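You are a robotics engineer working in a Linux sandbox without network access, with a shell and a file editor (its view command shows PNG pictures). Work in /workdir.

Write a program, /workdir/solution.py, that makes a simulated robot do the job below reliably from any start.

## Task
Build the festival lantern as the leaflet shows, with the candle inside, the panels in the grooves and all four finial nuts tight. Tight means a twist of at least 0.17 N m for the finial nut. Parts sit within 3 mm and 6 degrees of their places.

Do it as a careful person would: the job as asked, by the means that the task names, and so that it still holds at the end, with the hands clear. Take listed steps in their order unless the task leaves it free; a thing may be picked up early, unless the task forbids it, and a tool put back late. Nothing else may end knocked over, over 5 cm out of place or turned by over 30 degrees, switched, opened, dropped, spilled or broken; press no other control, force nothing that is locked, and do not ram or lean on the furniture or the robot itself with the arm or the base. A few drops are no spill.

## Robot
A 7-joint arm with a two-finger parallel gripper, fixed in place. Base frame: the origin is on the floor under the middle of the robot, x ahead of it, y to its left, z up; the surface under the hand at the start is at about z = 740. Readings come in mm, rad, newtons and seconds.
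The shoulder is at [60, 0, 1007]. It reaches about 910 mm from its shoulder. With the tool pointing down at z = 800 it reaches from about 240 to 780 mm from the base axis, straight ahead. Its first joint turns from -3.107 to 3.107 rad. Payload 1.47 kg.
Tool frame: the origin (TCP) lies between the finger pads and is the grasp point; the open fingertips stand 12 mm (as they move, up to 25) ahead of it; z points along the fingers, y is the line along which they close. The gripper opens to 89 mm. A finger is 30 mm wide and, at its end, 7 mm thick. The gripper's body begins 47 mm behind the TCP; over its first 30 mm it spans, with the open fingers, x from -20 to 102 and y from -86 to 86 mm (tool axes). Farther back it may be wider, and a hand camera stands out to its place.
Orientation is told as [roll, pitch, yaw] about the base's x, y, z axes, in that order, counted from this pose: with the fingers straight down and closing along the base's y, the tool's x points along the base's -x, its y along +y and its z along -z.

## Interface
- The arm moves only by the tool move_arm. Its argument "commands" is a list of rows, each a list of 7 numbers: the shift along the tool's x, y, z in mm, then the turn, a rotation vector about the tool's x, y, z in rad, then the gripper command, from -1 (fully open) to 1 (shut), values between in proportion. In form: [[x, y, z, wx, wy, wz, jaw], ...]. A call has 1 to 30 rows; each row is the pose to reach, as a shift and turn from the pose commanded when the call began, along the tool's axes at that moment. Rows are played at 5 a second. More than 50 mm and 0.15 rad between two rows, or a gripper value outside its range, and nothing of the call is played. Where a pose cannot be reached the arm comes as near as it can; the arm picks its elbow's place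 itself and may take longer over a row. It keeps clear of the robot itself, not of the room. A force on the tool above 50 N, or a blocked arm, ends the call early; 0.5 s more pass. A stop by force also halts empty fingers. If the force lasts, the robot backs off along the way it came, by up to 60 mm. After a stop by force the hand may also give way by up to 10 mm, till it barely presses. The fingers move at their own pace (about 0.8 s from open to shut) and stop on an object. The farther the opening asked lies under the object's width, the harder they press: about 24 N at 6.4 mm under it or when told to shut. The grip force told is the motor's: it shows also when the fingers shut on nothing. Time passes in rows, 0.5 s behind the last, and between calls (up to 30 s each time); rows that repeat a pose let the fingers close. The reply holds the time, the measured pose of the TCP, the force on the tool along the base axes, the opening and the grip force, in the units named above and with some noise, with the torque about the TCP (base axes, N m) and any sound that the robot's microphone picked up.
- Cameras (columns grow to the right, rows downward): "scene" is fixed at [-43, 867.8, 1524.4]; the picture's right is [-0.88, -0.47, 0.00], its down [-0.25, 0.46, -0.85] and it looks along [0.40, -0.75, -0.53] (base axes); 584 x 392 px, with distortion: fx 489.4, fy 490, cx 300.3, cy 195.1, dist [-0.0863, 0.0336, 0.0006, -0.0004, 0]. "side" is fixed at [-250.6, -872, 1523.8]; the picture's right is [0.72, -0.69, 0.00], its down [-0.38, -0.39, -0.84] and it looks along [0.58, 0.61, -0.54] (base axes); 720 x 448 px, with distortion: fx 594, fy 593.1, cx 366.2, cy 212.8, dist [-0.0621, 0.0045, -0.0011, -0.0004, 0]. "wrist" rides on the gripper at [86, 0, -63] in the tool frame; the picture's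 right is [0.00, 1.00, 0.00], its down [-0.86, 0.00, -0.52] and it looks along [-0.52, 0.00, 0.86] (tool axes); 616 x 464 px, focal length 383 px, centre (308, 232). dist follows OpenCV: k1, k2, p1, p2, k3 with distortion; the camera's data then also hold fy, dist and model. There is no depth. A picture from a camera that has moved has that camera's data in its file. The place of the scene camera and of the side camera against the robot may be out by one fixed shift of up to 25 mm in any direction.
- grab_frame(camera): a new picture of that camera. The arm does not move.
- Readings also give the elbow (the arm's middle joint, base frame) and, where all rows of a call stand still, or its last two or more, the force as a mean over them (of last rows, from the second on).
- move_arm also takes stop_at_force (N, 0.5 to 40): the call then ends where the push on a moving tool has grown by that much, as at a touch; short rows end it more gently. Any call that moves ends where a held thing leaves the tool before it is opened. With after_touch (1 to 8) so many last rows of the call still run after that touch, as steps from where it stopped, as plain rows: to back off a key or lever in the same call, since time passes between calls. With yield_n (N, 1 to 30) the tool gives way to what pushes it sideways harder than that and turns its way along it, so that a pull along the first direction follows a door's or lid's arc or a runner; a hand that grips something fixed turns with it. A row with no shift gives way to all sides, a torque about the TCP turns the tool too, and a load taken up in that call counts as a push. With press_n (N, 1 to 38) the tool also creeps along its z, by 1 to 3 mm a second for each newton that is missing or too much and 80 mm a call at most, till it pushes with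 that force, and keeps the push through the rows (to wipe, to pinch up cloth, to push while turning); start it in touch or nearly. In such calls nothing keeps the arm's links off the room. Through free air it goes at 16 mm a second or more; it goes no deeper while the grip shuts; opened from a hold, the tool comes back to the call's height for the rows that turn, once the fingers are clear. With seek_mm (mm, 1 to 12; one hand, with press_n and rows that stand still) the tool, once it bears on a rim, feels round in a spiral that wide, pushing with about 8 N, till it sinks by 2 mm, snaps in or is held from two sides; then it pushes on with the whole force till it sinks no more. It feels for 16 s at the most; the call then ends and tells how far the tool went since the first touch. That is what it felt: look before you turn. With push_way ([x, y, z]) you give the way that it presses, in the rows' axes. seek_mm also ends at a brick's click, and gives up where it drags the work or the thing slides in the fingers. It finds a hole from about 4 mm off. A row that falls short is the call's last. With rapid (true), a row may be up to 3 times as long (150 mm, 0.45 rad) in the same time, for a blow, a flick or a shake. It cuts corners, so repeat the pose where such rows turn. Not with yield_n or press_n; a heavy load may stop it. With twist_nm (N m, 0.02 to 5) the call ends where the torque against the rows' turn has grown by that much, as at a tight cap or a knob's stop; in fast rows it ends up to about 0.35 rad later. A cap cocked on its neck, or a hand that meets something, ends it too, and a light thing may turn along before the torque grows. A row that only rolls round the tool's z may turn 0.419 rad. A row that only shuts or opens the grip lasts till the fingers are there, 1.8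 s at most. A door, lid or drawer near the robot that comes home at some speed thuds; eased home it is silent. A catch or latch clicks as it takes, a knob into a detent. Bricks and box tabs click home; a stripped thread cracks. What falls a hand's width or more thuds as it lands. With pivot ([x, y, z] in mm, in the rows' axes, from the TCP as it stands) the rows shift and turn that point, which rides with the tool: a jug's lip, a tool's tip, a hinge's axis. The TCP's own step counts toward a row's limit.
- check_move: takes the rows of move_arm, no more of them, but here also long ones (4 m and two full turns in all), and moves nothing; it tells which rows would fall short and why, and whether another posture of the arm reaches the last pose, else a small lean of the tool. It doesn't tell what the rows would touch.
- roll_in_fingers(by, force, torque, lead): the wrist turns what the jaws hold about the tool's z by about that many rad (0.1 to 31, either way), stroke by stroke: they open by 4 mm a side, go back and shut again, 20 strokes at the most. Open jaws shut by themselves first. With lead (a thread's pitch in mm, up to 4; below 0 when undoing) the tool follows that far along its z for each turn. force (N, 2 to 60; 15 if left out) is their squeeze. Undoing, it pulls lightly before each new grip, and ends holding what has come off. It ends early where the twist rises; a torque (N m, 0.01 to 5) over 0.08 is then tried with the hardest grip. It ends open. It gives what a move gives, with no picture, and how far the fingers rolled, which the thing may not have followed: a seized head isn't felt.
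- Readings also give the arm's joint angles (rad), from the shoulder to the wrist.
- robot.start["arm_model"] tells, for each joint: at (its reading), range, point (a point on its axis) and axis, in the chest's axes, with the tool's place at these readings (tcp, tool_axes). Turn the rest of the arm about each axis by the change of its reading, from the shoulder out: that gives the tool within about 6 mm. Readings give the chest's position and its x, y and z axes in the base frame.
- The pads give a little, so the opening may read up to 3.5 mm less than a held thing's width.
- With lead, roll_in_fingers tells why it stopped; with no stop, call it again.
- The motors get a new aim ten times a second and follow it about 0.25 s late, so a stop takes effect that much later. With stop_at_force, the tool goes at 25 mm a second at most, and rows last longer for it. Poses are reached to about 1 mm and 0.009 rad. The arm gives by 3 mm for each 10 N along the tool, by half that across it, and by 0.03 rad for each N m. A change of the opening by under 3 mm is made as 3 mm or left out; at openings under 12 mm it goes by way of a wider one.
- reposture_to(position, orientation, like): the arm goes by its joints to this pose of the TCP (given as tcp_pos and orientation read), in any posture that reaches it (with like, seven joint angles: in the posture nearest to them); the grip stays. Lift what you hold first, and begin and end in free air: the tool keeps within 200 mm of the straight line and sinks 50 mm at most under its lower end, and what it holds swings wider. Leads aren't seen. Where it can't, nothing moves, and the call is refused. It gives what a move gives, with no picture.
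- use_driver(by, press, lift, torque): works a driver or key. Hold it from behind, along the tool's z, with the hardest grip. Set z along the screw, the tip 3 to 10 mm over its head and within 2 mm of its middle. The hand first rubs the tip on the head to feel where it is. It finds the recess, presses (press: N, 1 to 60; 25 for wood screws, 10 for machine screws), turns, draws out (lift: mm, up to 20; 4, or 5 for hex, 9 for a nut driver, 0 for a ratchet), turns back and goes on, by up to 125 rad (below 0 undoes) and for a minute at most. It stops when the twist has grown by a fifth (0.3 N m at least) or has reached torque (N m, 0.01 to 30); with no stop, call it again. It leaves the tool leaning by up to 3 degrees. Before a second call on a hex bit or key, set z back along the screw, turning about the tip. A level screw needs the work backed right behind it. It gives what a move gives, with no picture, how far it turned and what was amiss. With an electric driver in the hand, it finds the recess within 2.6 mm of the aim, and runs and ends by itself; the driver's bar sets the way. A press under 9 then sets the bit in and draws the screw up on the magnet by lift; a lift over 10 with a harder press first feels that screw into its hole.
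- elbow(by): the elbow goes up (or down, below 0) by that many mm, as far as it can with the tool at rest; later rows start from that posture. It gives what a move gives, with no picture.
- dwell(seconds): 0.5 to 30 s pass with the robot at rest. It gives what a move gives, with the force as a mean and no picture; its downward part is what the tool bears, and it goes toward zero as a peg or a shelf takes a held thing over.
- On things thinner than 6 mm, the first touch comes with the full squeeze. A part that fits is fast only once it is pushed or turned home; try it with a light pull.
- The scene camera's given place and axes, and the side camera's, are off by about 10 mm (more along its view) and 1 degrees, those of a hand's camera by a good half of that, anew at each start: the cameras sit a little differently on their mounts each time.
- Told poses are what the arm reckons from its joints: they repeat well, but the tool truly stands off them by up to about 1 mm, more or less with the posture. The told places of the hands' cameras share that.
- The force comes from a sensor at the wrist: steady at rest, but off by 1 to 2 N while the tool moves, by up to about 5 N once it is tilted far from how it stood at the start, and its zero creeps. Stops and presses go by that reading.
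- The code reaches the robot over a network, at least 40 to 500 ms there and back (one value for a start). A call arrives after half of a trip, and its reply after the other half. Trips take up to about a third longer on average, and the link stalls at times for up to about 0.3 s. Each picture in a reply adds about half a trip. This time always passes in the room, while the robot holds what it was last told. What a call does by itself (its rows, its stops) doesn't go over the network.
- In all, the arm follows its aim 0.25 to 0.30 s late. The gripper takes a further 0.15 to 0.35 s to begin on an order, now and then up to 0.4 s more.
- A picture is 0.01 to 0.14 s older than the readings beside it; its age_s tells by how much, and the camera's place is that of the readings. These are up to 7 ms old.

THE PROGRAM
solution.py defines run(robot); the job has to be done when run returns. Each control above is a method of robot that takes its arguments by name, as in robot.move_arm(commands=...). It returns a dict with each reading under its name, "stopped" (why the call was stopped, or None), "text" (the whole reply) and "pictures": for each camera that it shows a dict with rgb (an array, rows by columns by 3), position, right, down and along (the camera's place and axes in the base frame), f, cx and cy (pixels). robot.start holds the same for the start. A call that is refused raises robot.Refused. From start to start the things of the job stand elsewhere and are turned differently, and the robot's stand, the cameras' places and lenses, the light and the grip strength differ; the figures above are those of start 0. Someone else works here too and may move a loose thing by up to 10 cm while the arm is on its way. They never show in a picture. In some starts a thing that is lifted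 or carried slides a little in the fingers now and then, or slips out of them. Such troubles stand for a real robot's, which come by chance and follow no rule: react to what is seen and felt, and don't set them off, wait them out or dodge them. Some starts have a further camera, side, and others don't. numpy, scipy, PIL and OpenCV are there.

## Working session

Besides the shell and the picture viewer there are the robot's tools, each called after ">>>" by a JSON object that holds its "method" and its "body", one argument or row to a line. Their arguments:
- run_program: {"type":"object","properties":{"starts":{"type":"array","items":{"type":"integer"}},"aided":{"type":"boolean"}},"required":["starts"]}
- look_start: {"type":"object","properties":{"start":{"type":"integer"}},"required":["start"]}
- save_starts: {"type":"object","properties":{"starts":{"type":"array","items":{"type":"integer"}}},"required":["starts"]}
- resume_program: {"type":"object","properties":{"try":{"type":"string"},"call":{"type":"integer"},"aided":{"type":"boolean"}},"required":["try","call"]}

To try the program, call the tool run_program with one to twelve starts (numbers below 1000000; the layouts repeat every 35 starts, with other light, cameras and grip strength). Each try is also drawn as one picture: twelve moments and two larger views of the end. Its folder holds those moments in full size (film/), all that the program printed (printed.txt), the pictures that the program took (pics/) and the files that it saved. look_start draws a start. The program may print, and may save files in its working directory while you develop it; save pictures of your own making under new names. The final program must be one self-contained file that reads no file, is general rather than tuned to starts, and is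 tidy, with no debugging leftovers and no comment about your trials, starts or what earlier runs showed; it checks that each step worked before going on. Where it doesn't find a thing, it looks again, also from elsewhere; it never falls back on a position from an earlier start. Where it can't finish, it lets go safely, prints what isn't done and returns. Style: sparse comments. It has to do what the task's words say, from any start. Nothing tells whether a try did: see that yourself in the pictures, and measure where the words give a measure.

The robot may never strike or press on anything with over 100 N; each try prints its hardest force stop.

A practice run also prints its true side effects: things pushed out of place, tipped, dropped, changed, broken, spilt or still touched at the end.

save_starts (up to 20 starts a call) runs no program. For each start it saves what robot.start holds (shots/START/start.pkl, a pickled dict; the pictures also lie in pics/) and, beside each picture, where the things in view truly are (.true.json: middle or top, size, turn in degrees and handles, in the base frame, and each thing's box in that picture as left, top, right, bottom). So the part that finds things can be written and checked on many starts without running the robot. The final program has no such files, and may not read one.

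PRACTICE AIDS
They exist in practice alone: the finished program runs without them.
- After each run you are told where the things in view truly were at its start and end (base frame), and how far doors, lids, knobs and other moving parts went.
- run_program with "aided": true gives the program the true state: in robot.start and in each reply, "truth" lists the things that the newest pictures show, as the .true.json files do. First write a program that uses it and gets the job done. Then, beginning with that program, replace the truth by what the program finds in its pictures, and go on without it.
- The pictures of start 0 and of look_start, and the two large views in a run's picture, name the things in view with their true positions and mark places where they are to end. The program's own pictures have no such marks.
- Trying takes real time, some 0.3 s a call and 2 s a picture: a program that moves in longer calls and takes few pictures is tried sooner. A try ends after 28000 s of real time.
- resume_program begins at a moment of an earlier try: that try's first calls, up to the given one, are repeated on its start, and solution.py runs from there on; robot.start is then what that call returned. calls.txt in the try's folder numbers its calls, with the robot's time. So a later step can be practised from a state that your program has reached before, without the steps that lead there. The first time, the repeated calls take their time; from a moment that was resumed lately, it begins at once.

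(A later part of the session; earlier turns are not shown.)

```bash
cd /workdir; cat dev/p3.py dev/p4.py
```

```text
# ---------------------------------------------------------------- the parts
# A shape is a list of convex bodies with their material; a body without one only hides others.
# Each part's origin is the middle of its underside.

ROD_AT, ROD_TOP = 48.0, 141.0
POST_HALF, POST_HEIGHT = 9.75, 100.0
PANEL_HALF, PANEL_HEIGHT = 41.5, 94.0
BOARD = 12.0
LEAFLET_SLOPE = 0.577
CORNERS = [flat(0, 0, 0, k * QUARTER) @ flat(ROD_AT, ROD_AT, 0) for k in range(4)]


def ring_piece(k):
    a = (k + np.array([0, 0.5, 1])) * np.pi / 8
    return np.array([[r * np.cos(b), r * np.sin(b), z] for b in a for r, z in ((20.1, 26), (20.1, 28.8), (23.9, 28.5))])


RODS = [(apply(C, lathe((2.7, 20), (2.9, ROD_TOP), n=8)), None) for C in CORNERS]
SOCKETS = [(apply(C @ flat(0, 0, 0, k * QUARTER), box(-13.7, 13.7, 10.65, 13.7, 25.8, 26.2)), "trim")
           for C in CORNERS for k in range(4)]
BASE = SOCKETS + [(ring_piece(k), "trim") for k in range(16)] + RODS
PLINTH = np.vstack([box(-w, w, -w, w, z, z) for w, z in ((66.7, 0), (68.7, 7.8), (64.4, 22))])[::2]
CANDLE = [(lathe((19, 0), (19, 46), (17.5, 48)), "cream"), (lathe((4, 48), (4, 68), n=8), None)]
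ROOF_PLATE = [(box(-69, 69, -69, 69, 0, 5.5), "red"), (lathe((12, 20), (12, 55), n=12), None)]
ROOF = ROOF_PLATE + [(apply(C, lathe((3.2, 5.5))), "hole") for C in CORNERS]
POST_TOP = [(lathe((3, POST_HEIGHT)), "hole")]
POST = [(box(-POST_HALF, POST_HALF, -POST_HALF, POST_HALF, 0, POST_HEIGHT), "dark")]
PANEL = [(box(0.5 - PANEL_HALF, PANEL_HALF - 0.5, -1.5, 1.5, 0, PANEL_HEIGHT - 1.5), "scarlet")]
POST_SEATS = [flat(x, y, BOARD) for x in (-35, 35) for y in (-35, 35)]
PANEL_SEATS = [flat(0, y, BOARD) for y in (-75, -25, 25, 75)]


def slab(hx, hy, T=np.eye(4)):
    return apply(T, box(-hx, hx, -hy, hy, 0, 0))


def leaflet_level(z):
    """The leaflet's white side margins at a height, and the strips beyond them."""
    y = z * LEAFLET_SLOPE
    return ("paper", z, [slab(5, 12, flat(x, y, 0)) for x in (-204, 204)], [slab(8, 12, flat(x, y, 0)) for x in (-222, 222)])


# What each thing looks like from above, and the turn after which it repeats. A layer is a material,
# its height, its outlines and, unless that is all around them, the outlines that are free of it.
PLANS = {
    "base": ([("trim", 27, [c for c, m in BASE if m])], QUARTER),
    "roof": ([("red", 6, [slab(69, 69)])], QUARTER),
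    "candle": ([("wax", 48, [lathe((19, 0))])], None),
    "nut": ([("nut", 14, [lathe((12, 0))])], None),
    "post rack": ([("board", BOARD, [slab(60, 60)])], QUARTER),
    "panel rack": ([("board", BOARD, [slab(50, 95)])], np.pi),
    "nut board": ([("board", BOARD, [slab(25, 100)])], np.pi),
    "leaflet": ([("paper", 8, [slab(210, 5, flat(0, 9, 0))], [slab(210, 8, flat(0, -10, 0))]),
                 ("print", 50, [slab(205, 18, flat(0, 50 * LEAFLET_SLOPE, 0))], [slab(20, 25, flat(x, 30, 0)) for x in (-235, 235)]),
                 leaflet_level(25)], 2 * np.pi),
}


def plan_view(views, material, z, xs, ys, hidden=()):
    """The views' mean of a material on the level z; nan where none of them sees."""
    grid = np.stack([*np.meshgrid(xs, ys), np.full((len(ys), len(xs)), z)], -1)
    total, count = np.zeros(grid.shape[:2], np.float32), np.zeros(grid.shape[:2], np.float32)
    for v in views:
        level = v.levels(material, grid, hidden)
        total += np.nan_to_num(level)
        count += np.isfinite(level)
    return np.where(count > 0, total / np.maximum(count, 1), np.float32(np.nan))


def stencil(layer, yaw, n, res, margin):
    def draw(outlines):
        mask = np.zeros((2 * n + 1, 2 * n + 1), np.uint8)
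        for corners in outlines:
            uv = (apply(flat(0, 0, 0, yaw), corners)[:, :2] / res + n) * 16
            cv2.fillConvexPoly(mask, cv2.convexHull(uv.round().astype(np.int32)), 1, shift=4)
        return mask

    inside = draw(layer[2])
    disc = cv2.getStructuringElement(cv2.MORPH_ELLIPSE, (2 * margin + 1,) * 2)
    around = draw(layer[3]) if len(layer) > 3 else cv2.dilate(inside, disc) - inside
    return (inside / inside.sum() - around / around.sum()).astype(np.float32)


def spot(views, plan, count=1, near=None, within=150, res=3.0, hidden=(), floor=TABLE):
    """The likeliest places of a thing that stands on a level floor, best first, as (score, pose)."""
    layers, period = plan
    if near is None:
        xs, ys = np.arange(-250, 1050, res), np.arange(-900, 1000, res)
    else:
        xs, ys = (np.arange(c - within, c + within, res) for c in near[:2, 3])
    size = max(np.linalg.norm(c[:, :2], axis=1).max() for layer in layers for outlines in layer[2:] for c in outlines)
    margin = max(2, round(8 / res))
    n = int(size / res) + margin + 2
    maps = [np.nan_to_num(plan_view(views, m, floor + z, xs, ys, hidden), nan=0.2) for m, z, *_ in layers]
    yaws = [0.0] if period is None else np.arange(0, period, np.clip(2 * res / size, 0.04, 0.15))
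    best, turn = np.full(maps[0].shape, -1.0), np.zeros(maps[0].shape)
    for yaw in yaws:
        score = sum(cv2.filter2D(m, -1, stencil(layer, yaw, n, res, margin), borderType=cv2.BORDER_REPLICATE)
                    for m, layer in zip(maps, layers)) / len(layers)
        turn[score > best] = yaw
        best = np.maximum(best, score)
    X, Y = np.meshgrid(xs, ys)
    found = []
    for _ in range(count):
        k = np.unravel_index(np.argmax(best), best.shape)
        found.append((best[k], flat(X[k], Y[k], floor, turn[k])))
        best[np.hypot(X - X[k], Y - Y[k]) < min(1.5 * size, 60)] = -1
    return found


def calibrate(eye, views, base):
    """Corrects the camera's place on the hand so that all views agree on the lantern's base."""
    scale = np.array([6, 6, 6, 0.012, 0.012, 0.012, 30, 30, 0.3])
    x = np.r_[eye.fix[:3, 3] / 6, rotvec(eye.fix) / 0.012, np.zeros(4)]

    def unpack(x):
        d = x[:9] * scale
        return pose(d[:3], d[3:6]), nudged(base, (d[6], d[7], 0), (0, 0, d[8]))

    def solve(x, edges, scale):
        def errors(x):
            fix, T = unpack(x)
            return np.concatenate([misfit(v, T, e, v.told @ fix) for v, e in zip(views, edges)]) - x[-1]
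        weight = np.concatenate([e[3] for e in edges])
        x = robust_solve(errors, x, weight, np.ones(10), scale)
        return x, np.mean((np.abs(errors(x)) < 1.2) & (weight > 0.3))

    own = []
    for v in views:
        guess = spot([v], PLANS["base"], near=base, within=110, res=2.0)[0][1]
        T, share, _ = fit([v], BASE, guess, (10, 10, 10, 0.015, 0.015, 0.1), reaches=(5, 4, 2.5))
        own.append(T @ flat(0, 0, 0, -round((yaw_of(T) - yaw_of(base)) / QUARTER) * QUARTER)
                   if share > 0.6 and apart(T, base) < 35 else None)
    views, own = [v for v, T in zip(views, own) if T is not None], [T for T in own if T is not None]
    if len(views) < 3:
        return base, 0.0
    edges = [edge_points(v, BASE, T, (), 2.5) for v, T in zip(views, own)]
    for spread in (30, 5, 1.5):
        x, share = solve(x, edges, spread)
    for _ in range(2):
        eye.fix, T = unpack(x)
        x, share = solve(x, [edge_points(v, BASE, T, (), 2.5) for v in views], 0.6)
    eye.fix, T = unpack(x)
    return T, share


def groove_side(views, post, turns):
    """The post turned so that its grooves lie on its x and y sides, and how clearly they show."""
    def colour(v, T, x, y):
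        X = np.stack(np.meshgrid(x, y, [POST_HEIGHT]), -1).reshape(len(y), -1, 3)
        return v.sample(v.rgb, v.project(apply(T, X)), 0).mean((0, 1)) / v.white

    def notch(v, T):
        inside, *flanks = (colour(v, T, np.linspace(6.9, 8.9, 4), y + np.linspace(-1, 1, 4)) for y in (0, -4, 4))
        return np.sqrt(min(np.linalg.norm(inside - flank) for flank in flanks))

    def side(v, T):
        within, beyond = (np.array([colour(v, T, [x], y + np.linspace(-1, 1, 3)) for y in (-7, 7)]) for x in (9.0, 10.8))
        return np.sqrt(np.linalg.norm(within - beyond, axis=1)).mean()

    scores = []
    for turn in turns:
        sides = [post @ flat(0, 0, 0, turn + k * QUARTER) for k in range(4)]
        notches, outline = (np.mean([[f(v, T) for T in sides] for v in views], 0) for f in (notch, side))
        scores.append((notches[0] + notches[1] - notches[2] - notches[3], outline.sum()))
    best = np.argmax(np.sum(scores, 1))
    return post @ flat(0, 0, 0, turns[best]), scores[best][0]


NUT_MIDDLE = np.array([0, 0, 10.5])
NUT_RIMS = lathe((3.1, 0), (7.4, 0), (7.4, 4), (12, 4), (12, 14.5), (9.1, 14.5), n=28) - NUT_MIDDLE
NUT_DOME = lathe((7, 18.5), (4, 22), (1, 24), n=12) - NUT_MIDDLE
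NUT_PROFILE = np.array([[0, 3.99, 4, 14.5, 14.51, 18.5, 22, 24], [7.4, 7.4, 12, 12, 9.1, 7, 4, 0]]) - [[10.5], [0.4]]
NUT_RESTS = (0.0, 0.733, 1.571, 2.409)
BALL = [(lathe(*[(12.3 * np.sin(a), 12.3 * np.cos(a)) for a in np.linspace(0.2, 2.94, 7)], n=12), "brass")]


def nut_likeness(views, states):
    """How well a nut's rims and outline lie on edges, for rows of its middle's x, y, z, its tilt and that tilt's axis."""
    tilt, axis = states[:, 3:4], states[:, 4]
    R = Rotation.from_rotvec(tilt * np.c_[np.cos(axis), np.sin(axis), 0 * axis]).as_matrix()
    rims, ahead, dome = (X @ R.transpose(0, 2, 1) + states[:, None, :3]
                         for X in (NUT_RIMS, NUT_RIMS + 0.05 * np.cross(UP, NUT_RIMS), NUT_DOME))
    outward = lathe((1, 0), n=36)[:, :2]
    total = 0
    for v in views:
        def step(name, uv, d):
            return v.sample(v.map(name), uv - d, 0) - v.sample(v.map(name), uv + d, 0)

        sight = (v.pose[:3, 3] - states[:, :3])[:, None] @ R - NUT_RIMS
        sight /= np.linalg.norm(sight, axis=2, keepdims=True)
        Y = NUT_RIMS[:, None] + sight[:, :, None] * np.array([1, 2, 3.5, 5, 7, 10, 13])[:, None]
        seen = ~(np.hypot(Y[..., 0], Y[..., 1]) < np.interp(Y[..., 2], *NUT_PROFILE, left=0)).any(2)
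        uv = v.project(rims)
        along = v.project(ahead) - uv
        length = np.linalg.norm(along, axis=2)
        along *= 1.2 / length[..., None]
        across = along[..., ::-1] * [1, -1]
        seen &= np.minimum(*(v.sample(v.map("brass"), uv + k * across, 0) for k in (-1.5, 1.5))) > 0.45
        edge = np.tanh(np.maximum(np.abs(step("shade", uv, across)) - np.abs(step("shade", uv, along)), 0) / 0.12)
        total += ((edge - 0.4) * seen * length).sum(1) * np.linalg.norm(v.pose[:3, 3] - states[0, :3]) / v.f
        dark = np.clip((0.4 - v.sample(v.map("gold"), uv[:, None, :28].mean(2), 1)[:, 0]) / 0.15, -1, 1)
        total += 4 * dark * (sight[:, 0, 2] < -0.25)
        uv = np.concatenate([uv, v.project(dome)], 1)
        rim = np.take_along_axis(uv, np.argmax(uv @ outward.T, 1)[..., None], 1)
        total += 18 * np.tanh(step("brass", rim, 1.2 * outward) / 0.5).mean(1)
    return total / len(views)


def nut_pose(views, guess):
    """A nut's pose, upright or in one of the ways it rests when tipped over, and how well it fits."""
    leeway = (15, 15, 15, 0, 0, 0)
    fits = [fit(views, BALL, pose(guess[:3, 3] + z * UP), leeway, reaches=(14, 8, 5, 5)) for z in (11, 11 + BOARD)]
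    middle = max(fits, key=lambda f: f[1])[0][:3, 3]
    steps = np.vstack([np.zeros(5), np.eye(5), -np.eye(5)]) * [1, 1, 1, 0, 0.15]
    best = []
    for tilt in NUT_RESTS:
        states = np.array([[*middle, tilt, a] for a in (np.arange(24) * np.pi / 12 if tilt else [0])])
        for size, keep in ((1.2, 24), (1, 10), (1, 5), (0.7, 4), (0.7, 3), (0.5, 2), (0.5, 2), (0.3, 1), (0.3, 1)):
            tries = states[:keep, None] + size * steps
            scores = nut_likeness(views, tries.reshape(-1, 5)).reshape(len(tries), -1)
            order = np.argsort(-scores.max(1))
            states = tries[order, scores.argmax(1)[order]]
        best.append((scores.max(), states[0]))
    score, (x, y, z, tilt, axis) = max(best, key=lambda b: b[0])
    return flat(x, y, z, axis) @ pose(w=(tilt, 0, 0)) @ pose(-NUT_MIDDLE), score


def border(u, v, n):
    """Points round a rectangle with the half sides u and v, n to a side."""
    t = np.linspace(-1, 1, n, endpoint=False)[:, None]
    return np.vstack([side * (a + t * b) for side in (1, -1) for a, b in ((np.array(u), v), (np.array(v), np.negative(u)))])


SHAPES = {"base": BASE, "candle": CANDLE, "post": POST, "panel": PANEL, "roof": ROOF}
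# Points of each part that show a material from whatever side it is seen.
PROBES = {
    "candle": {"wax": lathe((3, 10), (3, 24), (3, 38), n=6), "ivory": lathe((18, 1), (18, 45), n=12), "brass": lathe((0.5, 58), n=4)},
    "post": {"brown": np.vstack([box(-9, 9, -9, 9, z, 100 - z) for z in (1, 15, 29, 43)])},
    "panel": {"scarlet": border((40, 0, 0), (0, 0, 45.5), 8) + (0, 0, PANEL_HEIGHT / 2)},
    "roof": {"scarlet": border((67.5, 0, 0), (0, 67.5, 0), 7) + (0, 0, 3), "brown": lathe((6, 48), n=6)},
}
UNSURE = 0.4


class Search:
    """Finds a part in any pose by where the views show its colours.

    The bodies `alike` have these colours too; the bodies `around` may hide it.
    """

    def __init__(self, kind, views, alike, around):
        self.kind, self.views, self.alike = kind, views, alike
        self.corners = SHAPES[kind][0][0]
        self.middle = (self.corners.min(0) + self.corners.max(0)) / 2
        self.maps = []
        for v in views:
            least, telling = np.float32(UNSURE) * v.covered(around), 1 - v.covered(alike)
            self.maps.append({m: (np.clip(v.map(m), least, 1) - np.float32(UNSURE)) * telling for m in PROBES[kind]})

    def scores(self, R, middles):
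        total, seen = 0, 0
        for material, X in PROBES[self.kind].items():
            X = (X - self.middle) @ R.transpose(0, 2, 1) + middles[:, None]
            levels = np.hstack([v.sample(maps[material], v.project(X)) for v, maps in zip(self.views, self.maps)])
            total, seen = total + np.nansum(levels, 1), seen + np.isfinite(levels).sum(1) + X.shape[1] / 2
        return total / seen / (1 - UNSURE)

    def score(self, T):
        return self.scores(T[None, :3, :3], apply(T, self.middle)[None])[0]

    def find(self, allowed, supported):
        """The part's pose, `supported` and with its middle at an `allowed` place, or None."""
        rng, seeds = np.random.default_rng(0), [np.zeros((0, 3))]
        for v, maps in zip(self.views, self.maps):
            uv = np.argwhere(next(iter(maps.values())) > 0.3)[:, ::-1]
            if len(uv):
                seeds.append(v.on_level(rng.choice(uv, 1500), TABLE + 10 + 130 * rng.random((1500, 1)) ** 4))
        seeds = np.vstack(seeds)
        seeds = seeds[allowed(seeds)]
        best, most = None, 0.45
        for rest in {"roof": [0], "panel": [QUARTER]}.get(self.kind, [0, QUARTER]) + [None, None] if len(seeds) else []:
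            rough = self.climb(rng, rng.choice(seeds, 4000), rest, allowed)
            tries = [(ANYHOW, (5, 4, 2.5), 0), (ANYHOW, (14, 8, 4, 2.5), 0)] + [(ON_TABLE, (5, 4, 2.5), 0.06)] * (rest is not None)
            for leeway, reaches, bonus in tries:
                T, share, _ = fit(self.views, SHAPES[self.kind], rough, leeway, self.alike, reaches)
                T = T if share > 0.3 else rough
                merit = self.score(T) + share / 2 + bonus
                if self.score(T) > 0.15 and merit > most and supported(T):
                    best, most = T, merit
        return best

    def climb(self, rng, seeds, rest, allowed):
        """Improves many random poses round the seeds step by step. Given a rest, they lie on the table at that tilt."""
        free = np.array([1, 1, 1] if rest is None else [0, 0, 1])
        turns = Rotation.from_rotvec(rng.uniform(-np.pi, np.pi, (len(seeds), 3)) * free)
        R = (turns * Rotation.from_rotvec((rest or 0, 0, 0))).as_matrix()
        inside = (rng.choice(self.corners, len(R)) - self.middle) * rng.random((len(R), 1))
        R, middles = R[:, None], (seeds - np.einsum("nij,nj->ni", R, inside))[:, None]
        for size, keep in zip(np.geomspace(14, 0.3, 22), np.geomspace(120, 3, 22).astype(int)):
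            lowest_middle = TABLE - (R[:, :, 2] @ (self.corners - self.middle).T).min(2)
            middles[..., 2] = np.maximum(middles[..., 2], lowest_middle) if rest is None else lowest_middle
            scores = self.scores(R.reshape(-1, 3, 3), middles.reshape(-1, 3)) - ~allowed(middles.reshape(-1, 3))
            scores = scores.reshape(len(R), -1)
            order = np.argsort(-scores.max(1))[:keep]
            R, middles = (a[order, scores.argmax(1)[order]] for a in (R, middles))
            steps = size * rng.normal(size=(keep, 600 // keep + 10, 6))
            steps *= np.linspace(0, 1, steps.shape[1])[:, None]
            turns = Rotation.from_rotvec((steps[..., 3:] * free / 35).reshape(-1, 3)).as_matrix()
            R, middles = turns.reshape(keep, -1, 3, 3) @ R[:, None], middles[:, None] + steps[..., :3]
        return pose(middles[0, 0], Rotation.from_matrix(R[0, 0]).as_rotvec()) @ pose(-self.middle)


# ---------------------------------------------------------------- the arm

HOME_AXES = np.diag([-1.0, 1.0, -1.0])
CAMERA_AT, CAMERA_LOOKS = np.array([87.0, 0, -63.5]), np.array([-0.517, 0, 0.856])
WIDEST = 88.8
EASY_REACH = 680.0


class Setback(Exception):
    """A step did not work out; the message says how."""


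class Lost(Setback):
    """The held part has left the fingers."""


class Chain:
    """The arm's kinematics, with the elbow kept up."""

    def __init__(self, start):
        model, chest = start["arm_model"], np.array(start["chest position"])
        self.at, self.range = np.array(model["at"]), np.array(model["range"])
        self.points = np.array(model["point"]) + chest
        self.axes = np.array(model["axis"]) / np.linalg.norm(model["axis"], axis=1)[:, None]
        self.tool = pose(model["tcp"] + chest, Rotation.from_matrix(np.array(model["tool_axes"]).T).as_rotvec())

    def forward(self, q):
        T, points, axes = np.eye(4), np.zeros((7, 3)), np.zeros((7, 3))
        for i, R in enumerate(Rotation.from_rotvec(self.axes * (q - self.at)[:, None]).as_matrix()):
            points[i], axes[i] = apply(T, self.points[i]), T[:3, :3] @ self.axes[i]
            T[:3, 3] += T[:3, :3] @ (self.points[i] - R @ self.points[i])
            T[:3, :3] = T[:3, :3] @ R
        return T @ self.tool, points, axes

    def joints(self, T):
        """Joint angles for a tool pose, well inside their ranges, or None."""
        flange = T[:3, 3] - 247 * T[:3, 2]
        if np.linalg.norm(flange - SHOULDER) > 722:
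            return None
        az = azimuth(flange)
        q, free = np.array([az, 0, 0, 1.8, 0, 1.3, wrap(az - yaw_of(T))]), [0, 1, 3, 4, 5, 6]
        for _ in range(25):
            now, points, axes = self.forward(q)
            e = np.r_[T[:3, 3] - now[:3, 3], 300 * cv2.Rodrigues(T[:3, :3] @ now[:3, :3].T)[0][:, 0]]
            if np.abs(e).max() < 0.2:
                q[6] = wrap(q[6])
                inside = np.all(q > self.range[:, 0] + 0.12) and np.all(q < self.range[:, 1] - 0.12)
                return q if inside and q[3] > 0.68 and abs(q[4]) < 1.6 and q[5] > 0.12 else None
            J = np.vstack([np.cross(axes, now[:3, 3] - points).T, 300 * axes.T])[:, free]
            step = np.linalg.solve(J.T @ J + 25 * np.eye(6), J.T @ e)
            q[free] += step * min(1, 0.5 / np.abs(step).max())
        return None


def hand_boxes(gap):
    """The hand as boxes in the tool frame, mirrored in y: rows of x0, x1, y0, y1, z0, z1."""
    y, tip = gap / 2, fingertip(gap)
    return np.array([[-15, 15, y, y + 7, tip - 16, tip], [-15, 15, y, y + 13, tip - 45, tip - 16],
                     [-17, 17, y, y + 24, -60, tip - 42], [-12, 12, 0, 60 + 0.3 * gap, -105, -47],
                     [-28, 28, 0, 54, -110, -47], [-40, 40, 0, 54, -300, -110], [-60, -35, 0, 22, -155, -98],
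                     [68, 106, 0, 18, -85, -46], [35, 80, 0, 8, -125, -70]], float)


def between(A, B, t):
    return A @ pose(t * (inv(A) @ B)[:3, 3], t * rotvec(inv(A) @ B))


def stepped(A, B, step):
    D = inv(A) @ B
    n = int(max(np.linalg.norm(D[:3, 3]) / step, np.linalg.norm(rotvec(D)) / 0.12) - 1e-6) + 1
    return [between(A, B, k / n) for k in range(1, n + 1)]


def mismatch(A, B):
    D = inv(A) @ B
    return np.linalg.norm(np.r_[D[:3, 3], 100 * rotvec(D)])


class Arm:
    """The robot's controls. T is the measured tool pose, aim the commanded one."""

    def __init__(self, robot):
        self.robot, self.chain, self.jaw = robot, Chain(robot.start), -1.0
        self.read(robot.start)
        self.aim = self.T

    def read(self, reply):
        self.reply = reply
        self.T = np.eye(4)
        self.T[:3, :3] = Rotation.from_euler("xyz", reply["orientation"]).as_matrix() @ HOME_AXES
        self.T[:3, 3] = reply["tcp_pos"]
        self.q, self.gap = np.array(reply["joint angles"]), reply["finger_gap"]
        self.force = np.array(reply["wrist_force"])
        return reply["stopped"]

    @property
    def p(self):
        return self.T[:3, 3]

    def play(self, path, **options):
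        """Moves through a list of poses. Gives the reason if it was stopped."""
        steps = [inv(self.aim) @ T for T in path]
        rows = [[*map(float, D[:3, 3]), *map(float, rotvec(D)), self.jaw] for D in steps]
        stopped = self.read(self.robot.move_arm(commands=rows, **options))
        if stopped:
            way = [between(A, B, t) for A, B in zip([self.aim] + path, path) for t in np.linspace(0, 1, 9)]
            near = min(way, key=lambda T: mismatch(T, self.T))
            self.aim = near if mismatch(near, self.T) < 1.5 else self.T
        else:
            self.aim = path[-1]
        return stopped

    def follow(self, path, step=45.0, rest=0, **options):
        """Straight from pose to pose, at most `step` mm a row, then `rest` still rows."""
        rows = [T for A, B in zip([self.aim] + path, path) for T in stepped(A, B, step)] + path[-1:] * rest
        for k in range(0, len(rows), 30):
            stopped = self.play(rows[k:k + 30], **options)
            if stopped:
                return stopped

    def swing(self, path):
        """To the end of a path by the joints, which keeps the posture; along it by rows if that is refused."""
        T = path[-1]
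        angles = Rotation.from_matrix(T[:3, :3] @ HOME_AXES).as_euler("xyz")
        try:
            stopped = self.read(self.robot.reposture_to(position=T[:3, 3].tolist(), orientation=angles.tolist(),
                                                        like=self.chain.joints(T).tolist()))
        except self.robot.Refused:
            return self.follow(path)
        self.aim = self.T if stopped else T
        return stopped

    def open(self, gap):
        jaw = float(np.clip(1 - 2 * gap / WIDEST, -1, 1))
        if jaw != self.jaw:
            self.jaw = jaw
            self.play([self.aim] * 2)

    def roll(self, angle, **options):
        """Turns what is between the fingers, then unwinds the wrist. Gives the reason if it ended early."""
        wrist = self.q[6]
        stopped = self.read(self.robot.roll_in_fingers(by=angle, **options))
        self.aim, self.jaw = self.T, 1 - 2 * self.gap / WIDEST
        self.follow([self.aim @ flat(0, 0, 0, t * (wrist - self.q[6])) for t in (1 / 3, 2 / 3, 1)])
        return stopped
```

```bash
cd /workdir; sed -n 1,300p dev/p5.py
```

```text
# ---------------------------------------------------------------- the table and what stands on it

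@dataclass(frozen=True)
class Handling:
    point: float    # height at which the pads take the part
    width: float
    grips: int      # ways round it that the fingers can close
    repeats: int    # turns in which it fits its seat
    entry: float    # how far it slides down into that seat
    top: float
    probe: float    # the opening at which the fingertips bear on its top
    rests: tuple    # the tilts at which it can be set down; None is about as it lies


HANDLING = {
    "base": Handling(31.5, 47.5, 4, 4, 0, ROD_TOP, 0, (0,)),
    "candle": Handling(24, 38, 24, 24, 6.5, 48, 22, (0, QUARTER, None)),
    "post": Handling(65, 19.5, 4, 1, 119, POST_HEIGHT, 12, (0, QUARTER, None)),
    "panel": Handling(63, 3, 2, 2, 95, PANEL_HEIGHT, 0, (QUARTER, None)),
    "roof": Handling(34, 22.5, 8, 4, 19, 55, 0, (0, None)),
    "nut": Handling(11, 24, 24, 24, 7.3, 24, 0, (0, *NUT_RESTS[1:3], None)),
}
EDGEWISE = 2 * PANEL_HALF
# Further points at which the pads may take a fallen part.
MAKESHIFT = {"post": [(0, 0, 50), (0, 0, 85)], "panel": [(x, 0, z) for x in (-27, 0, 27) for z in (47, 80)]}
THREAD = 6.2
SEATS = {
    "candle": [flat(0, 0, 22)],
    "post": [C @ flat(0, 0, 22, np.pi) for C in CORNERS],
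    "panel": [flat(0, 0, 0, k * QUARTER) @ flat(0, ROD_AT, 27) for k in range(4)],
    "roof": [flat(0, 0, 122)],
    "nut": [lifted(C, 127.5) for C in CORNERS],
}
CHEEKS = box(-31, 31, -8, 8, 0, 14)
BODIES = {
    "base": [PLINTH] + [c for c, _ in RODS],
    "candle": [c for c, _ in CANDLE],
    "post": [c for c, _ in POST],
    "panel": [c for c, _ in PANEL],
    "roof": [ROOF_PLATE[0][0], np.vstack([slab(36, 36), slab(14, 14, flat(0, 0, 22))]), lathe((11, 20), (11, 55), n=12)],
    "nut": [lathe((7, 0), (12, 4), (12, 14.5), (2, 24), n=12)],
    "post rack": [box(-60, 60, -60, 60, 0, BOARD)] + [apply(S, lathe((2.5, 0), (2.5, 18), n=6)) for S in POST_SEATS],
    "panel rack": [box(-50, 50, -95, 95, 0, BOARD)] + [apply(S, CHEEKS) for S in PANEL_SEATS],
    "nut board": [box(-25, 25, -100, 100, 0, BOARD)] + [lathe((2, 10), (2, 21), at=(0, y), n=6) for y in (-75, -25, 25, 75)],
    "leaflet": [np.vstack([box(-212, 212, -2, 165, 0, 0), box(-212, 212, 156, 162, 275, 275)])],
}
CLOUDS = {kind: surface(bodies, 12 if kind == "leaflet" else 5) for kind, bodies in BODIES.items()}
BOARDS = ("post rack", "panel rack", "nut board")
ALIKE = {"candle": ("candle", "leaflet"), "post": ("base", "post", "panel rack", "leaflet"),
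         "panel": ("panel", "roof", "leaflet"), "roof": ("panel", "roof", "leaflet")}
SPARE = 19.0


@dataclass(eq=False)
class Thing:
    kind: str
    T: np.ndarray
    astray: bool = False

    @property
    def cloud(self):
        return apply(self.T, CLOUDS[self.kind])

    @property
    def bodies(self):
        return [apply(self.T, corners) for corners in BODIES[self.kind]]

    @property
    def middle(self):
        return apply(self.T, (0, 0, HANDLING[self.kind].top / 2))

    @property
    def upright(self):
        return tilt_of(self.T) < 0.1

    def flipped(self):
        """A post or a panel is the same from either end."""
        return Thing(self.kind, self.T @ pose((0, 0, HANDLING[self.kind].top), (np.pi, 0, 0)))


@dataclass
class Grip:
    """How the fingers hold a part: the tool's pose in the part's frame, and the width between the pads."""
    kind: str
    tool: np.ndarray
    width: float

    def part(self, T):
        return Thing(self.kind, T @ inv(self.tool))

    @property
    def open(self):
        return min(self.width + SPARE, WIDEST)

    def sight(self, view, T):
        """Sees how a part hangs that can turn between the pads: the roof by its knob, a panel by its edges."""
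        pads, part = T @ pose((0, 0, fingertip(self.width) - 6)), self.part(T).T
        view.hand = view.hand[:2]
        shape = [(apply(inv(pads) @ part, corners), material) for corners, material in SHAPES[self.kind]]
        leeway, turns = ((3, 3, 5, 0.02, 0.02, 0.1), [0]) if self.kind == "roof" else ((0, 0, 5, 0.1, 0.1, 0.1), (0, -0.1, 0.1, -0.2, 0.2))
        fits = [fit([view], shape, lifted(pads @ pose(w=(0, turn, 0)), -slid), leeway, reaches=(14, 8, 4, 2.5))
                for slid in (0, 5, 10) for turn in turns]
        seen, share, _ = max(fits, key=lambda f: f[1] * f[2])
        if share > 0.5:
            self.tool = inv(seen @ inv(pads) @ part) @ T


@dataclass
class Plan:
    """The tool's poses where it takes a part and where that is in place, and how far above this it must let go."""
    grip: Grip
    take: np.ndarray
    leave: np.ndarray
    early: float


def bounds(kind):
    low, high = CLOUDS[kind].min(0), CLOUDS[kind].max(0)
    return np.array([[low[0], high[0], 0, high[1], low[2], high[2]]])


def lowest(T, *gaps, parts=slice(None)):
    boxes = np.vstack([hand_boxes(gap)[parts] for gap in gaps])
    boxes[:, 2] = -boxes[:, 3]
    return T[2, 3] + np.minimum(boxes[:, 0::2] * T[2, :3], boxes[:, 1::2] * T[2, :3]).sum(1).min()


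def room(cloud, T, boxes):
    """The distance from boxes at a pose to a cloud, up to 35; below 0 if they overlap."""
    P = inv(T)[:3, :3] @ cloud.T + inv(T)[:3, 3:]
    P[1] = np.abs(P[1])
    low, high = boxes.T[0::2, :, None], boxes.T[1::2, :, None]
    P = P[:, None, ((P > low.min(1) - 35) & (P < high.max(1) + 35)).all(0)]
    beyond = np.maximum(low - P, P - high)
    depth = beyond.max(0).min(initial=35)
    return depth if depth <= 0 else np.sqrt((np.maximum(beyond, 0) ** 2).sum(0).min(initial=35 ** 2))


def grips(part, pitch, fallen):
    """Ways to take a part, pitched about the closing line from straight down: a drawback, the tool's pose and the grip."""
    h, heights = HANDLING[part.kind], part.cloud[:, 2]
    points = [(0, 0, h.point)] + MAKESHIFT.get(part.kind, []) * fallen
    around = lathe((1, 0), n=h.grips) @ flat(0, 0, 0, QUARTER)[:3, :3]
    holds = [(3 * (k > 0), point, part.T[:3, :3] @ way, h.width, 5) for k, point in enumerate(points) for way in around]
    if part.kind == "panel":
        holds += [(4 + (84 - z) / 6, (0, 0, z), side * part.T[:3, 0], EDGEWISE, 12) for z in [84] + [70, 55] * fallen for side in (1, -1)]
    if part.kind == "nut" and fallen:
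        holds += [(15, NUT_MIDDLE, way, h.width, 5) for way in around]
    floor = heights.min() + np.interp(np.ptp(heights), (3, 20), (-0.5, 2.5))
    for drawback, point, closing, width, leeway in holds:
        if abs(closing[2]) < 0.75:
            pad = (-np.clip(12 * np.sin(pitch), -7, 7), 0, fingertip(width) - 8)
            T = downward(apply(part.T, point), np.arctan2(closing[0], -closing[1]))
            T = T @ pose(w=(-np.arcsin(closing[2]), 0, 0)) @ pose(w=(0, pitch, 0)) @ inv(pose(pad))
            short = max(0, floor - lowest(T, width, min(width + SPARE, WIDEST)))
            if short < leeway:
                T = backed(T, short)
                yield drawback + 6 * (abs(pitch) + abs(closing[2])), T, Grip(part.kind, inv(part.T) @ T, width)


class World:
    """What is known to be on the table, and the ways for the hand that follow from it."""

    def __init__(self, chain):
        self.chain, self.loose = chain, []
        self.base = self.ground = self.spots = None
        self.fitted = {kind: [] for kind in SEATS}

    def vacant(self, kind):
        return [k for k in range(len(SEATS[kind])) if k not in self.fitted[kind]]

    def seated(self, kind, seat, rise=0.0):
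        return Thing(kind, lifted(self.base.T @ SEATS[kind][seat], rise))

    def others(self, part=None):
        lantern = [self.base] + [self.seated(kind, k) for kind in SEATS for k in self.fitted[kind]] if self.base else []
        return [t for t in lantern + self.loose if t is not part]

    def cloud(self, without=None):
        return np.vstack([np.zeros((0, 3))] + [t.cloud for t in self.others(without)])

    def outside(self, points):
        """How far points lie outside the part of the table where the things stood."""
        return (points[..., :2] @ self.ground[:, :2].T + self.ground[:, 2]).max(-1)

    # finding things

    def take_stock(self, views, wanted=None):
        """Finds all the loose things anew. A `wanted` kind is also sought where it may have fallen."""
        before, self.loose = self.loose, []

        def find(kind, least, count=1):
            hidden = [X for t in self.others() if kind != "nut" or t.kind not in BOARDS for X in t.bodies]
            places = spot(views, PLANS[kind], count, res=4 if kind == "leaflet" else 3, hidden=hidden)
            found = [Thing(kind, T) for score, T in places if score > least]
            found = found or [t for t in before if t.kind == kind and kind not in SEATS]
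            self.loose += found
            return found

        def fill(racks, kind, seats, material, points, judge):
            for rack, S in itertools.product(racks, seats):
                seen = np.array([v.levels(material, apply(rack.T @ S, points)[None]).mean() for v in views])
                if not np.isfinite(seen).any() or judge(seen) > 0.33:
                    self.loose.append(Thing(kind, rack.T @ S))

        find("leaflet", 0.55)
        if self.vacant("roof"):
            find("roof", 0.55)
        posts, _, panels = find("post rack", 0.5), find("nut board", 0.6), find("panel rack", 0.3)
        if self.vacant("post"):
            fill(posts, "post", POST_SEATS, "dark", lathe((8, 1), n=8), np.nanmin)
        if self.vacant("panel"):
            fill(panels, "panel", PANEL_SEATS, "red", box(-30, 30, 0, 0, 80, 86), np.nanmedian)
        if self.vacant("candle"):
            find("candle", 0.45)
        if self.vacant("nut"):
            find("nut", 0.35, len(self.vacant("nut")))
        for kind in SEATS if wanted else ():
            missing = len(self.vacant(kind)) - sum(t.kind == kind for t in self.loose)
            for _ in range(max(missing, kind == wanted and len(SEATS[kind]) > 1)):
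                if not self.find_stray(kind, views):
                    break

    def find_ground(self, views):
        """Notes where the things stand, and the spots in easy reach that lie amid them or well inside the bare table."""
        self.ground = ConvexHull(self.cloud()[:, :2]).equations
        xs, ys = np.arange(-250, 1050, 5), np.arange(-900, 1000, 5)
        grid = np.stack([*np.meshgrid(xs, ys), np.full((len(ys), len(xs)), TABLE)], -1)
        bare = plan_view(views, "table", TABLE, xs, ys, [X for t in self.others() for X in t.bodies]) > 0.7
        beyond = self.outside(grid)
        table = cv2.medianBlur((bare | (beyond < 12)).astype(np.uint8), 5)
        inside = (beyond < -30) | ((cv2.distanceTransform(table, cv2.DIST_L2, 5) > 13) & (beyond < 160))
        self.spots = np.array([p for p in grid[::6, ::6][inside[::6, ::6]] if 330 < radius(p) < 675])

    def find_stray(self, kind, views):
        if kind != "nut":
            T = self.locate(kind, views, lambda points: self.outside(points) < 150)
        elif self.fitted["roof"]:
            hidden = [X for t in self.others() if t.kind == "nut" for X in t.bodies]
            score, T = spot(views, PLANS["nut"], near=self.base.T, within=100, res=2.0, hidden=hidden, floor=self.seated("nut", 0).T[2, 3])[0]
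            T = T if score > 0.35 and np.abs((inv(self.base.T) @ T)[:2, 3]).max() < 69 else None
        else:
            T = None
        if T is not None:
            self.loose.append(Thing(kind, T, astray=True))
        return T is not None

    def search(self, kind, views, without=None):
        others = self.others(without)
        return Search(kind, views, [X for t in others if t.kind in ALIKE[kind] for X in t.bodies],
                      [X for t in others if t.kind not in BOARDS for X in t.bodies])

    def locate(self, kind, views, allowed, without=None):
        """A part's pose however it lies, told with its upper end as its top and its x side the most level; or None."""
        cloud = self.cloud(without)

        def supported(T):
            height = Thing(kind, T).cloud[:, 2].min() - TABLE
            return -3 < height < 3 or (height > 0 and room(cloud, T, bounds(kind)) < 5)

        T = self.search(kind, views, without).find(allowed, supported)
        if T is None:
            return None
        if kind in ("post", "panel") and T[2, 2] < 0:
            T = Thing(kind, T).flipped().T
        if kind in ("candle", "post"):
            turn = np.arctan2(T[2, 0], T[2, 1])
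            T = T @ flat(0, 0, 0, -(turn if kind == "candle" or abs(T[2, 2]) < 0.1 else round(turn / QUARTER) * QUARTER))
        self.loose = [t for t in self.loose if t is without or t.kind != kind or room(t.cloud, T, bounds(kind)) > -3]
        return T

    def measure(self, part, views, known=False):
        """An upright part's or a nut's pose from close views, or None if it isn't about where it was thought to be."""
        if part.kind == "nut":
            floor = TABLE if part.middle[2] < TABLE + 80 else self.seated("nut", 0).T[2, 3]
            score, T = spot(views, PLANS["nut"], near=pose(part.middle), within=30, res=1.5, floor=floor)[0]
            if score < 0.35:
                return None
            if known:
                middle = fit(views, BALL, pose(apply(part.T, NUT_MIDDLE)), ROUND, reaches=(14, 8, 5, 5))[0]
                return nudged(part.T, middle[:3, 3] - apply(part.T, NUT_MIDDLE))
            T, score = nut_pose(views, T)
            return T if score > 6 else None
        shape, leeway = {"candle": (CANDLE, ROUND), "post": (POST_TOP, ROUND), "roof": (ROOF, ON_TABLE),
                         "panel": (PANEL, (30, 30, 2, 0.02, 0.02, 0.1)), "base": (BASE, ON_TABLE)}[part.kind]
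        near = [t for t in self.others(part) if apart(t.T, part.T) < 180 and t.kind not in BOARDS + ("leaflet",)]
        hidden = [] if part.kind == "post" else [X for t in near for X in t.bodies]
        if part.kind == "panel":
            hidden.append(apply(part.T, CHEEKS))
        T, share, _ = best_fit(views, shape, flat(*part.T[:3, 3], yaw_of(part.T)), leeway, hidden)
        clearly = 1.0
        if part.kind == "post" and not known:
            T, clearly = groove_side(views, T, np.radians(np.arange(0, 360, 4)))
        return flat(*Thing(part.kind, T).middle[:2], part.T[2, 3], yaw_of(T)) if share > 0.55 and clearly > 0.35 else None

    def still_there(self, part, view):
        if part.upright or part.kind == "nut":
            T = self.measure(part, [view], known=True)
```

```bash
cd /workdir; sed -n 301,600p dev/p5.py
```

```text
            return T is not None and apart(T, part.T) < 4
        return self.search(part.kind, [view], part).score(part.T) > -0.05

    def lantern_shape(self):
        """What shows best of the lantern as far as it is built, in the base's frame."""
        if self.fitted["roof"]:
            return [(apply(SEATS["roof"][0], corners), material) for corners, material in ROOF_PLATE]
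        parts = [(apply(SEATS[kind][k], corners), None if kind == "candle" else "dark")
                 for kind in ("candle", "post", "panel") for k in self.fitted[kind] for corners in BODIES[kind]]
        return parts + ([(PLINTH, "dark")] + RODS if self.fitted["post"] else BASE)

    def fit_lantern(self, views, T, method=best_fit):
        hidden = [X for t in self.loose if t.kind in SEATS and apart(t.T, T) < 250 for X in t.bodies]
        return method(views, self.lantern_shape(), T, ON_TABLE, hidden)

    def lantern_shift(self, T):
        return max(apart(T @ C, self.base.T @ C) for C in CORNERS)

    def find_lantern(self, views):
        """Follows the lantern if it has been moved."""
        T, share, _ = self.fit_lantern(views, self.base.T, fit)
        if share < 0.6:
            fits = [self.fit_lantern(views, guess) for guess in [self.base.T] + self.lantern_guesses(views)]
            T, share, _ = max(fits, key=lambda f: f[1] * f[2])
        if share < 0.4:
            raise Setback("the lantern isn't to be seen")
        if self.lantern_shift(T) > 2:
            self.base.T = T

    def lantern_guesses(self, views):
        """Poses near the last known one at which the lantern's edges all lie on its colours."""
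        edges = [border((w, 0, 0), (0, w, 0), 6) + z * UP for w, z in ((65, 3), (62, 21), (67, 125))[:2 + len(self.fitted["roof"])]]
        edges += [apply(SEATS["post"][k], PROBES["post"]["brown"][::2]) for k in self.fitted["post"]]
        moves, found = np.mgrid[-150:151:5, -150:151:5, 0:1].reshape(3, -1).T, []
        for turn in np.linspace(-0.75, 0.75, 13):
            T = nudged(self.base.T, turn=(0, 0, turn))
            X = apply(T, np.vstack(edges)) + moves[:, None]
            scores = sum(np.nansum(v.levels("lantern", X) - 0.6, 1) for v in views)
            found += [(scores[k], nudged(T, moves[k])) for k in np.argsort(-scores)[:150]]
        guesses = []
        for _, T in sorted(found, key=lambda f: -f[0]):
            if len(guesses) < 3 and all(apart(T, other) > 25 for other in guesses):
                guesses.append(T)
        return guesses

    # ways for the hand

    def climb(self, T, height, free=lambda T: True):
        """Poses from T up to a height, shifted aside where the reach or the room demands; None if that fails."""
        path = [T]
        while T[2, 3] < height - 0.01:
            T = lifted(T, min(25, height - T[2, 3]))
            a = azimuth(T[:3, 3])
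            inward = np.sign(450 - radius(T[:3, 3])) * np.array([np.cos(a), np.sin(a), 0])
            shifts = [d * inward for d in range(0, 41, 5)] + list(lathe((8, 0), (16, 0), n=8))
            T = next((U for U in (nudged(T, d) for d in shifts) if self.chain.joints(U) is not None and free(U)), None)
            if T is None:
                return None
            path.append(T)
        return path

    def route(self, A, q, B, gaps, grip):
        """The ways up from A, across, and down to B, as low as they are clear."""
        if apart(A, B) < 4 and np.linalg.norm(rotvec(inv(A) @ B)) < 0.06:
            return ([B], [], []) if B[2, 3] > A[2, 3] else ([], [], [B])
        cloud = self.cloud()

        def clearance(T, gap):
            hand = room(cloud, T, hand_boxes(gap))
            return min(hand, room(cloud, grip.part(T).T, bounds(grip.kind))) if grip else hand

        def bottom(T):
            return min(lowest(T, gaps[1]), grip.part(T).cloud[:, 2].min() if grip else np.inf) - TABLE

        def clear(T):
            return bottom(T) > (35 if grip else 115) and clearance(T, max(gaps)) > (28 if grip else 22)

        def fall(path):
            return sum(np.linalg.norm(T[:3, 3] - S[:3, 3]) * bottom(T) for S, T in zip(path, path[1:]))

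        def rise(T, gap, level):
            least = min(15, clearance(T, gap) - 3)
            return self.climb(T, T[2, 3] + level - bottom(T), lambda U: clearance(U, gap) > least)

        for level in (125, 175, 220, 265, 310):
            up, down = rise(A, gaps[0], level), rise(B, gaps[1], level)
            if up is None or down is None or self.chain.joints(down[-1]) is None:
                continue
            start = self.chain.joints(up[-1])
            start = q if start is None or (len(up) == 1 and not grip) else start
            swings = [self.swing(start, down[-1], bow) for bow in ((0, -70, 70, -140, 140) if grip else (0,))]
            swings = [swing for swing in swings if swing and all(map(clear, swing))]
            if swings and grip:
                return [], min((self.sagged(up + swing + down[-2::-1], clear) for swing in swings), key=fall), []
            if swings:
                return up[1:], swings[0], down[-2::-1]
        raise Setback("there is no clear way for the hand")

    def swing(self, q, B, bow):
        """The tool's poses as the joints turn evenly from q to B, bowed sideways; None if that leaves the table or the reach."""
        turn, chord = self.chain.joints(B) - q, B[:3, 3] - self.chain.forward(q)[0][:3, 3]
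        side = np.cross(UP, chord) / (np.hypot(*chord[:2]) + 1)
        steps = 2 + int(max((np.linalg.norm(chord) + 2 * abs(bow)) / 28, np.abs(turn).max() / 0.15))
        path = [nudged(self.chain.forward(q + t * turn)[0], bow * np.sin(np.pi * t) * side) for t in np.arange(1, steps) / steps]
        if not bow or all(self.outside(T[:3, 3]) < 10 and self.chain.joints(T) is not None for T in path[::2]):
            return path + [B]

    def sagged(self, path, clear):
        """A path let down wherever that is clear, so that what slips out has not far to fall."""
        heights = []
        for T in path:
            drop = next(d for d in itertools.count(0, 15) if not clear(lifted(T, -d - 15)))
            heights.append(T[2, 3] - (drop if drop and self.chain.joints(lifted(T, -drop)) is not None else 0))
        low = [lifted(T, min(0, max(heights[k:k + 3]) - T[2, 3])) for k, T in enumerate(path[1:-1])]
        return [T for before, T in zip(path[:1] + low, low) if mismatch(before, T) > 8] + path[-1:]

    def viewpoint(self, cloud, target, heading, distance):
        """A tool pose that points at a target from about that far, or None."""
        for back, lean in itertools.product((0, 50, 100), (0, 0.2, 0.4, 0.6, 0.8)):
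            T = leaned(downward(target, heading), lean) @ pose((0, 0, -distance - back))
            if self.chain.joints(lifted(T, 20)) is not None and self.chain.joints(T) is not None:
                if room(cloud, T, hand_boxes(WIDEST)) > 30:
                    return T

    def all_round(self, target, distance, turn=0.0):
        """Up to four tool poses from which the camera sees a point from all sides."""
        cloud, headings = self.cloud(), azimuth(target) + turn + np.array([-2.4, -0.8, 0.8, 2.4])
        return [T for T in (self.viewpoint(cloud, target, heading, distance) for heading in headings) if T is not None]

    def two_sides(self, target, headings, distance):
        """Two tool poses from which the camera has a free sight of a point, from different sides."""
        cloud, found = self.cloud(), []
        beyond = cloud[(np.linalg.norm(cloud - target, axis=1) > 45) & (cloud[:, 2] > target[2] + 10)] - target
        for heading in headings:
            T = self.viewpoint(cloud, target, heading, distance)
            if T is not None:
                sight = apply(T, CAMERA_AT) - target
                blocked = (np.linalg.norm(np.cross(beyond, sight), axis=1) < 18 * np.linalg.norm(sight)).any()
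                found.append((2 * blocked + np.linalg.norm(sight) / 100 + 0.2 * abs(wrap(heading - azimuth(target))), heading, T))
        if len(found) < 2:
            raise Setback("the camera can't get a view")
        pair = min(itertools.combinations(found, 2), key=lambda f: f[0][0] + f[1][0] + abs(abs(wrap(f[0][1] - f[1][1])) - QUARTER))
        return [T for _, _, T in pair]

    def strain(self, cloud, T, gap, rise):
        """How awkward it is for the hand to stand at T and to rise from there."""
        clear = np.inf
        for height in (0, 60, 30, 15):
            clear = min(clear, room(cloud, backed(T, height), hand_boxes(gap)))
            if clear < 1.5:
                return np.inf
        q = self.chain.joints(T)
        if q is None or self.chain.joints(lifted(T, rise)) is None:
            return np.inf
        return max(0, 15 / clear - 1) + 0.3 * (q[6] / np.pi) ** 2

    def best_place(self, cloud, grip, take, places, entry):
        """The cost and the plan of the easiest of some places for a part that is held so."""
        least, best = np.inf, None
        # Fingers on a panel's edges have to stay above the rods.
        over_rods = entry > 50 and grip.width == EDGEWISE
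        floor, leeway, parts = (TABLE + ROD_TOP + 4, 60, slice(2)) if over_rods else (TABLE + 1.5, 9, slice(None))
        for place in places:
            leave = place @ grip.tool
            early = max(0, floor - lowest(leave, grip.open, grip.width, parts=parts))
            if early < leeway and leave[2, 2] < -0.45:
                cost = 3 * early / leeway + self.strain(cloud, lifted(leave, early), grip.open - 4, entry + 30 - early)
                if entry and grip.kind == "panel":
                    # The far side first, then the near one: a fallen panel goes in best at the flanks.
                    bearing = np.cos(np.arctan2(*(place - self.base.T)[1::-1, 3]) - azimuth(self.base.middle))
                    cost += 2 - 1.5 * abs(bearing) - 0.5 * bearing
                if cost < least:
                    least, best = cost, Plan(grip, take, leave, early)
        return least, best

    def plan(self, part, places, entry, steepest=60):
        """The easiest grip that serves both where the part is and at one of the places, or None."""
        cloud, best, least = self.cloud(part), None, np.inf
        fallen = not part.upright
        ends = [part, part.flipped()] if part.kind in ("post", "panel") and fallen else [part]
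        for pitch in np.radians(sorted(range(-steepest, steepest + 1, 10), key=abs)):
            takes = [(drawback + self.strain(cloud, T, grip.open, 30), T, grip)
                     for end in ends for drawback, T, grip in grips(end, pitch, fallen) if drawback < least]
            for cost, take, grip in sorted(takes, key=lambda t: t[0])[:6]:
                if cost < least:
                    more, plan = self.best_place(cloud, grip, take, places, entry)
                    if cost + more < least:
                        best, least = plan, cost + more
        return best

    def seat_places(self, kind):
        repeats = HANDLING[kind].repeats
        return [self.seated(kind, k, THREAD * (kind == "nut")).T @ flat(0, 0, 0, 2 * np.pi * j / repeats)
                for k in self.vacant(kind) for j in range(repeats)]

    def into_seat(self, part):
        if part.upright or part.kind in ("panel", "roof"):
            return self.plan(part, self.seat_places(part.kind), HANDLING[part.kind].entry, 30 if part.kind == "nut" else 60)

    def table_places(self, part, rest):
        """Roomy places on the table, not far off its way, for a part at a tilt."""
        cloud, kind = self.cloud(part), part.kind

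        def drawback(p):
            detour = apart(pose(p), part.T) + apart(pose(p), self.base.T)
            return 0.15 * detour + 0.2 * max(0, self.outside(p)) - min(np.linalg.norm(cloud - p, axis=1).min(), 110)

        chosen = []
        for p in sorted(self.spots, key=drawback):
            if len(chosen) < (10 if rest else 5) and all(np.linalg.norm(p - other) > 70 for other in chosen):
                chosen.append(p)
        tipped = Thing(kind, part.T if rest is None else pose(w=(rest, 0, 0)))
        if rest is None and kind == "panel" and abs(part.T[2, 1]) < 0.5:
            # Let go at a slant, a panel falls flat.
            axis = np.cross(part.T[:3, 1], UP)
            tipped.T = nudged(part.T, turn=axis * (np.copysign(0.55, part.T[2, 1]) - part.T[2, 1]))
        tipped = nudged(tipped.T, (*-tipped.middle[:2], -tipped.cloud[:, 2].min()))
        places = [flat(*p, azimuth(p) + turn) @ tipped for p in chosen for turn in np.arange(12) * np.pi / 6]
        places = [T for T in places if room(cloud, T, bounds(kind)) > 15]
        return self.promising(part, places) if rest and places else places

    def promising(self, part, places):
        """Those of some places at which a lying part offers a grip that sets it upright."""
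        cloud, kind = self.cloud(part), part.kind
        goals = (self.seat_places(kind), HANDLING[kind].entry) if kind == "panel" else (self.table_places(part, 0)[::2], 0)
        useful = [grip for pitch in np.radians(range(-60, 61, 10)) for _, T, grip in grips(Thing(kind, places[0]), pitch, False)
                  if abs(T[2, 1]) < 0.1 and self.best_place(cloud, grip, None, *goals)[1]]

        def serves(T, grip):
            return all(self.strain(cloud, nudged(T, turn=turn * UP) @ grip.tool, grip.open, 70) < 1.5 for turn in (-0.1, 0.1))

        return [T for T in places if any(serves(T, grip) for grip in useful)]

    def onto_table(self, part):
        """A way to set a part down in easy reach, as nearly upright as one grip allows."""
        plans = (self.plan(part, self.table_places(part, rest), 0) for rest in HANDLING[part.kind].rests)
        return next(filter(None, plans), None)

    def way_out(self, part, choice):
        """Where the shut fingertips can bear on a part, and a shift that drags it into the open."""
        cloud, own, middle = self.cloud(part), part.cloud, part.middle
        top = own[np.linalg.norm(own[:, :2] - middle[:2], axis=1) < 10, 2].max()
        touches = [nudged(downward([*middle[:2], top], azimuth(middle) + k * np.pi / 4), turn=lean) @ pose((0, 0, -fingertip(0)))
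                   for lean in [(0, 0, 0), *lathe((0.3, 0), (0.6, 0), n=8)] for k in range(-3, 4)]
        touches = [T for T in touches if self.strain(cloud, T, 0, 45) < 5]
        shares = np.linspace(0, 1, 6)

        def drawback(shift):
            rooms = np.array([room(cloud, nudged(part.T, t * shift + 4 * UP), bounds(part.kind)) for t in shares[1:]])
            awkward = max(0, abs(radius(middle + shift) - 480) - 150) + max(0, self.outside(middle + shift))
            return 30 * (rooms < 1.5).sum() - rooms[-1] + 0.3 * awkward + 0.05 * np.linalg.norm(shift)

        for shift in sorted(lathe((50, 0), (88, 0), n=12), key=drawback)[choice:]:
            for T in touches:
                if all(self.strain(cloud, nudged(T, t * shift), 0, 30) < 5 for t in shares[1:]):
                    return T, shift
        raise Setback(f"the hand can't get at the {part.kind}")

    def within_reach(self):
        """The nearest pose of the base, by a clear way, at which an upright hand reaches all the rods."""
        cloud = self.cloud(self.base)
        moves = itertools.product(range(-180, 181, 12), range(-180, 181, 12), (0, -0.25, 0.25, -0.5, 0.5))
        for x, y, turn in sorted(moves, key=lambda m: np.hypot(m[0], m[1]) + 60 * abs(m[2])):
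            goal = nudged(self.base.T, (x, y, 0), (0, 0, turn))
            if farthest_rod(goal) < EASY_REACH - 12 and room(cloud, goal, bounds("base")) > 20:
                least = min(12, room(cloud, self.base.T, bounds("base")) - 3)
                if all(room(cloud, T, bounds("base")) > least for T in stepped(self.base.T, goal, 15)):
                    return goal
        raise Setback("there is no room to bring the base nearer")


def farthest_rod(base):
    return max(radius((base @ C)[:3, 3]) for C in CORNERS)
```

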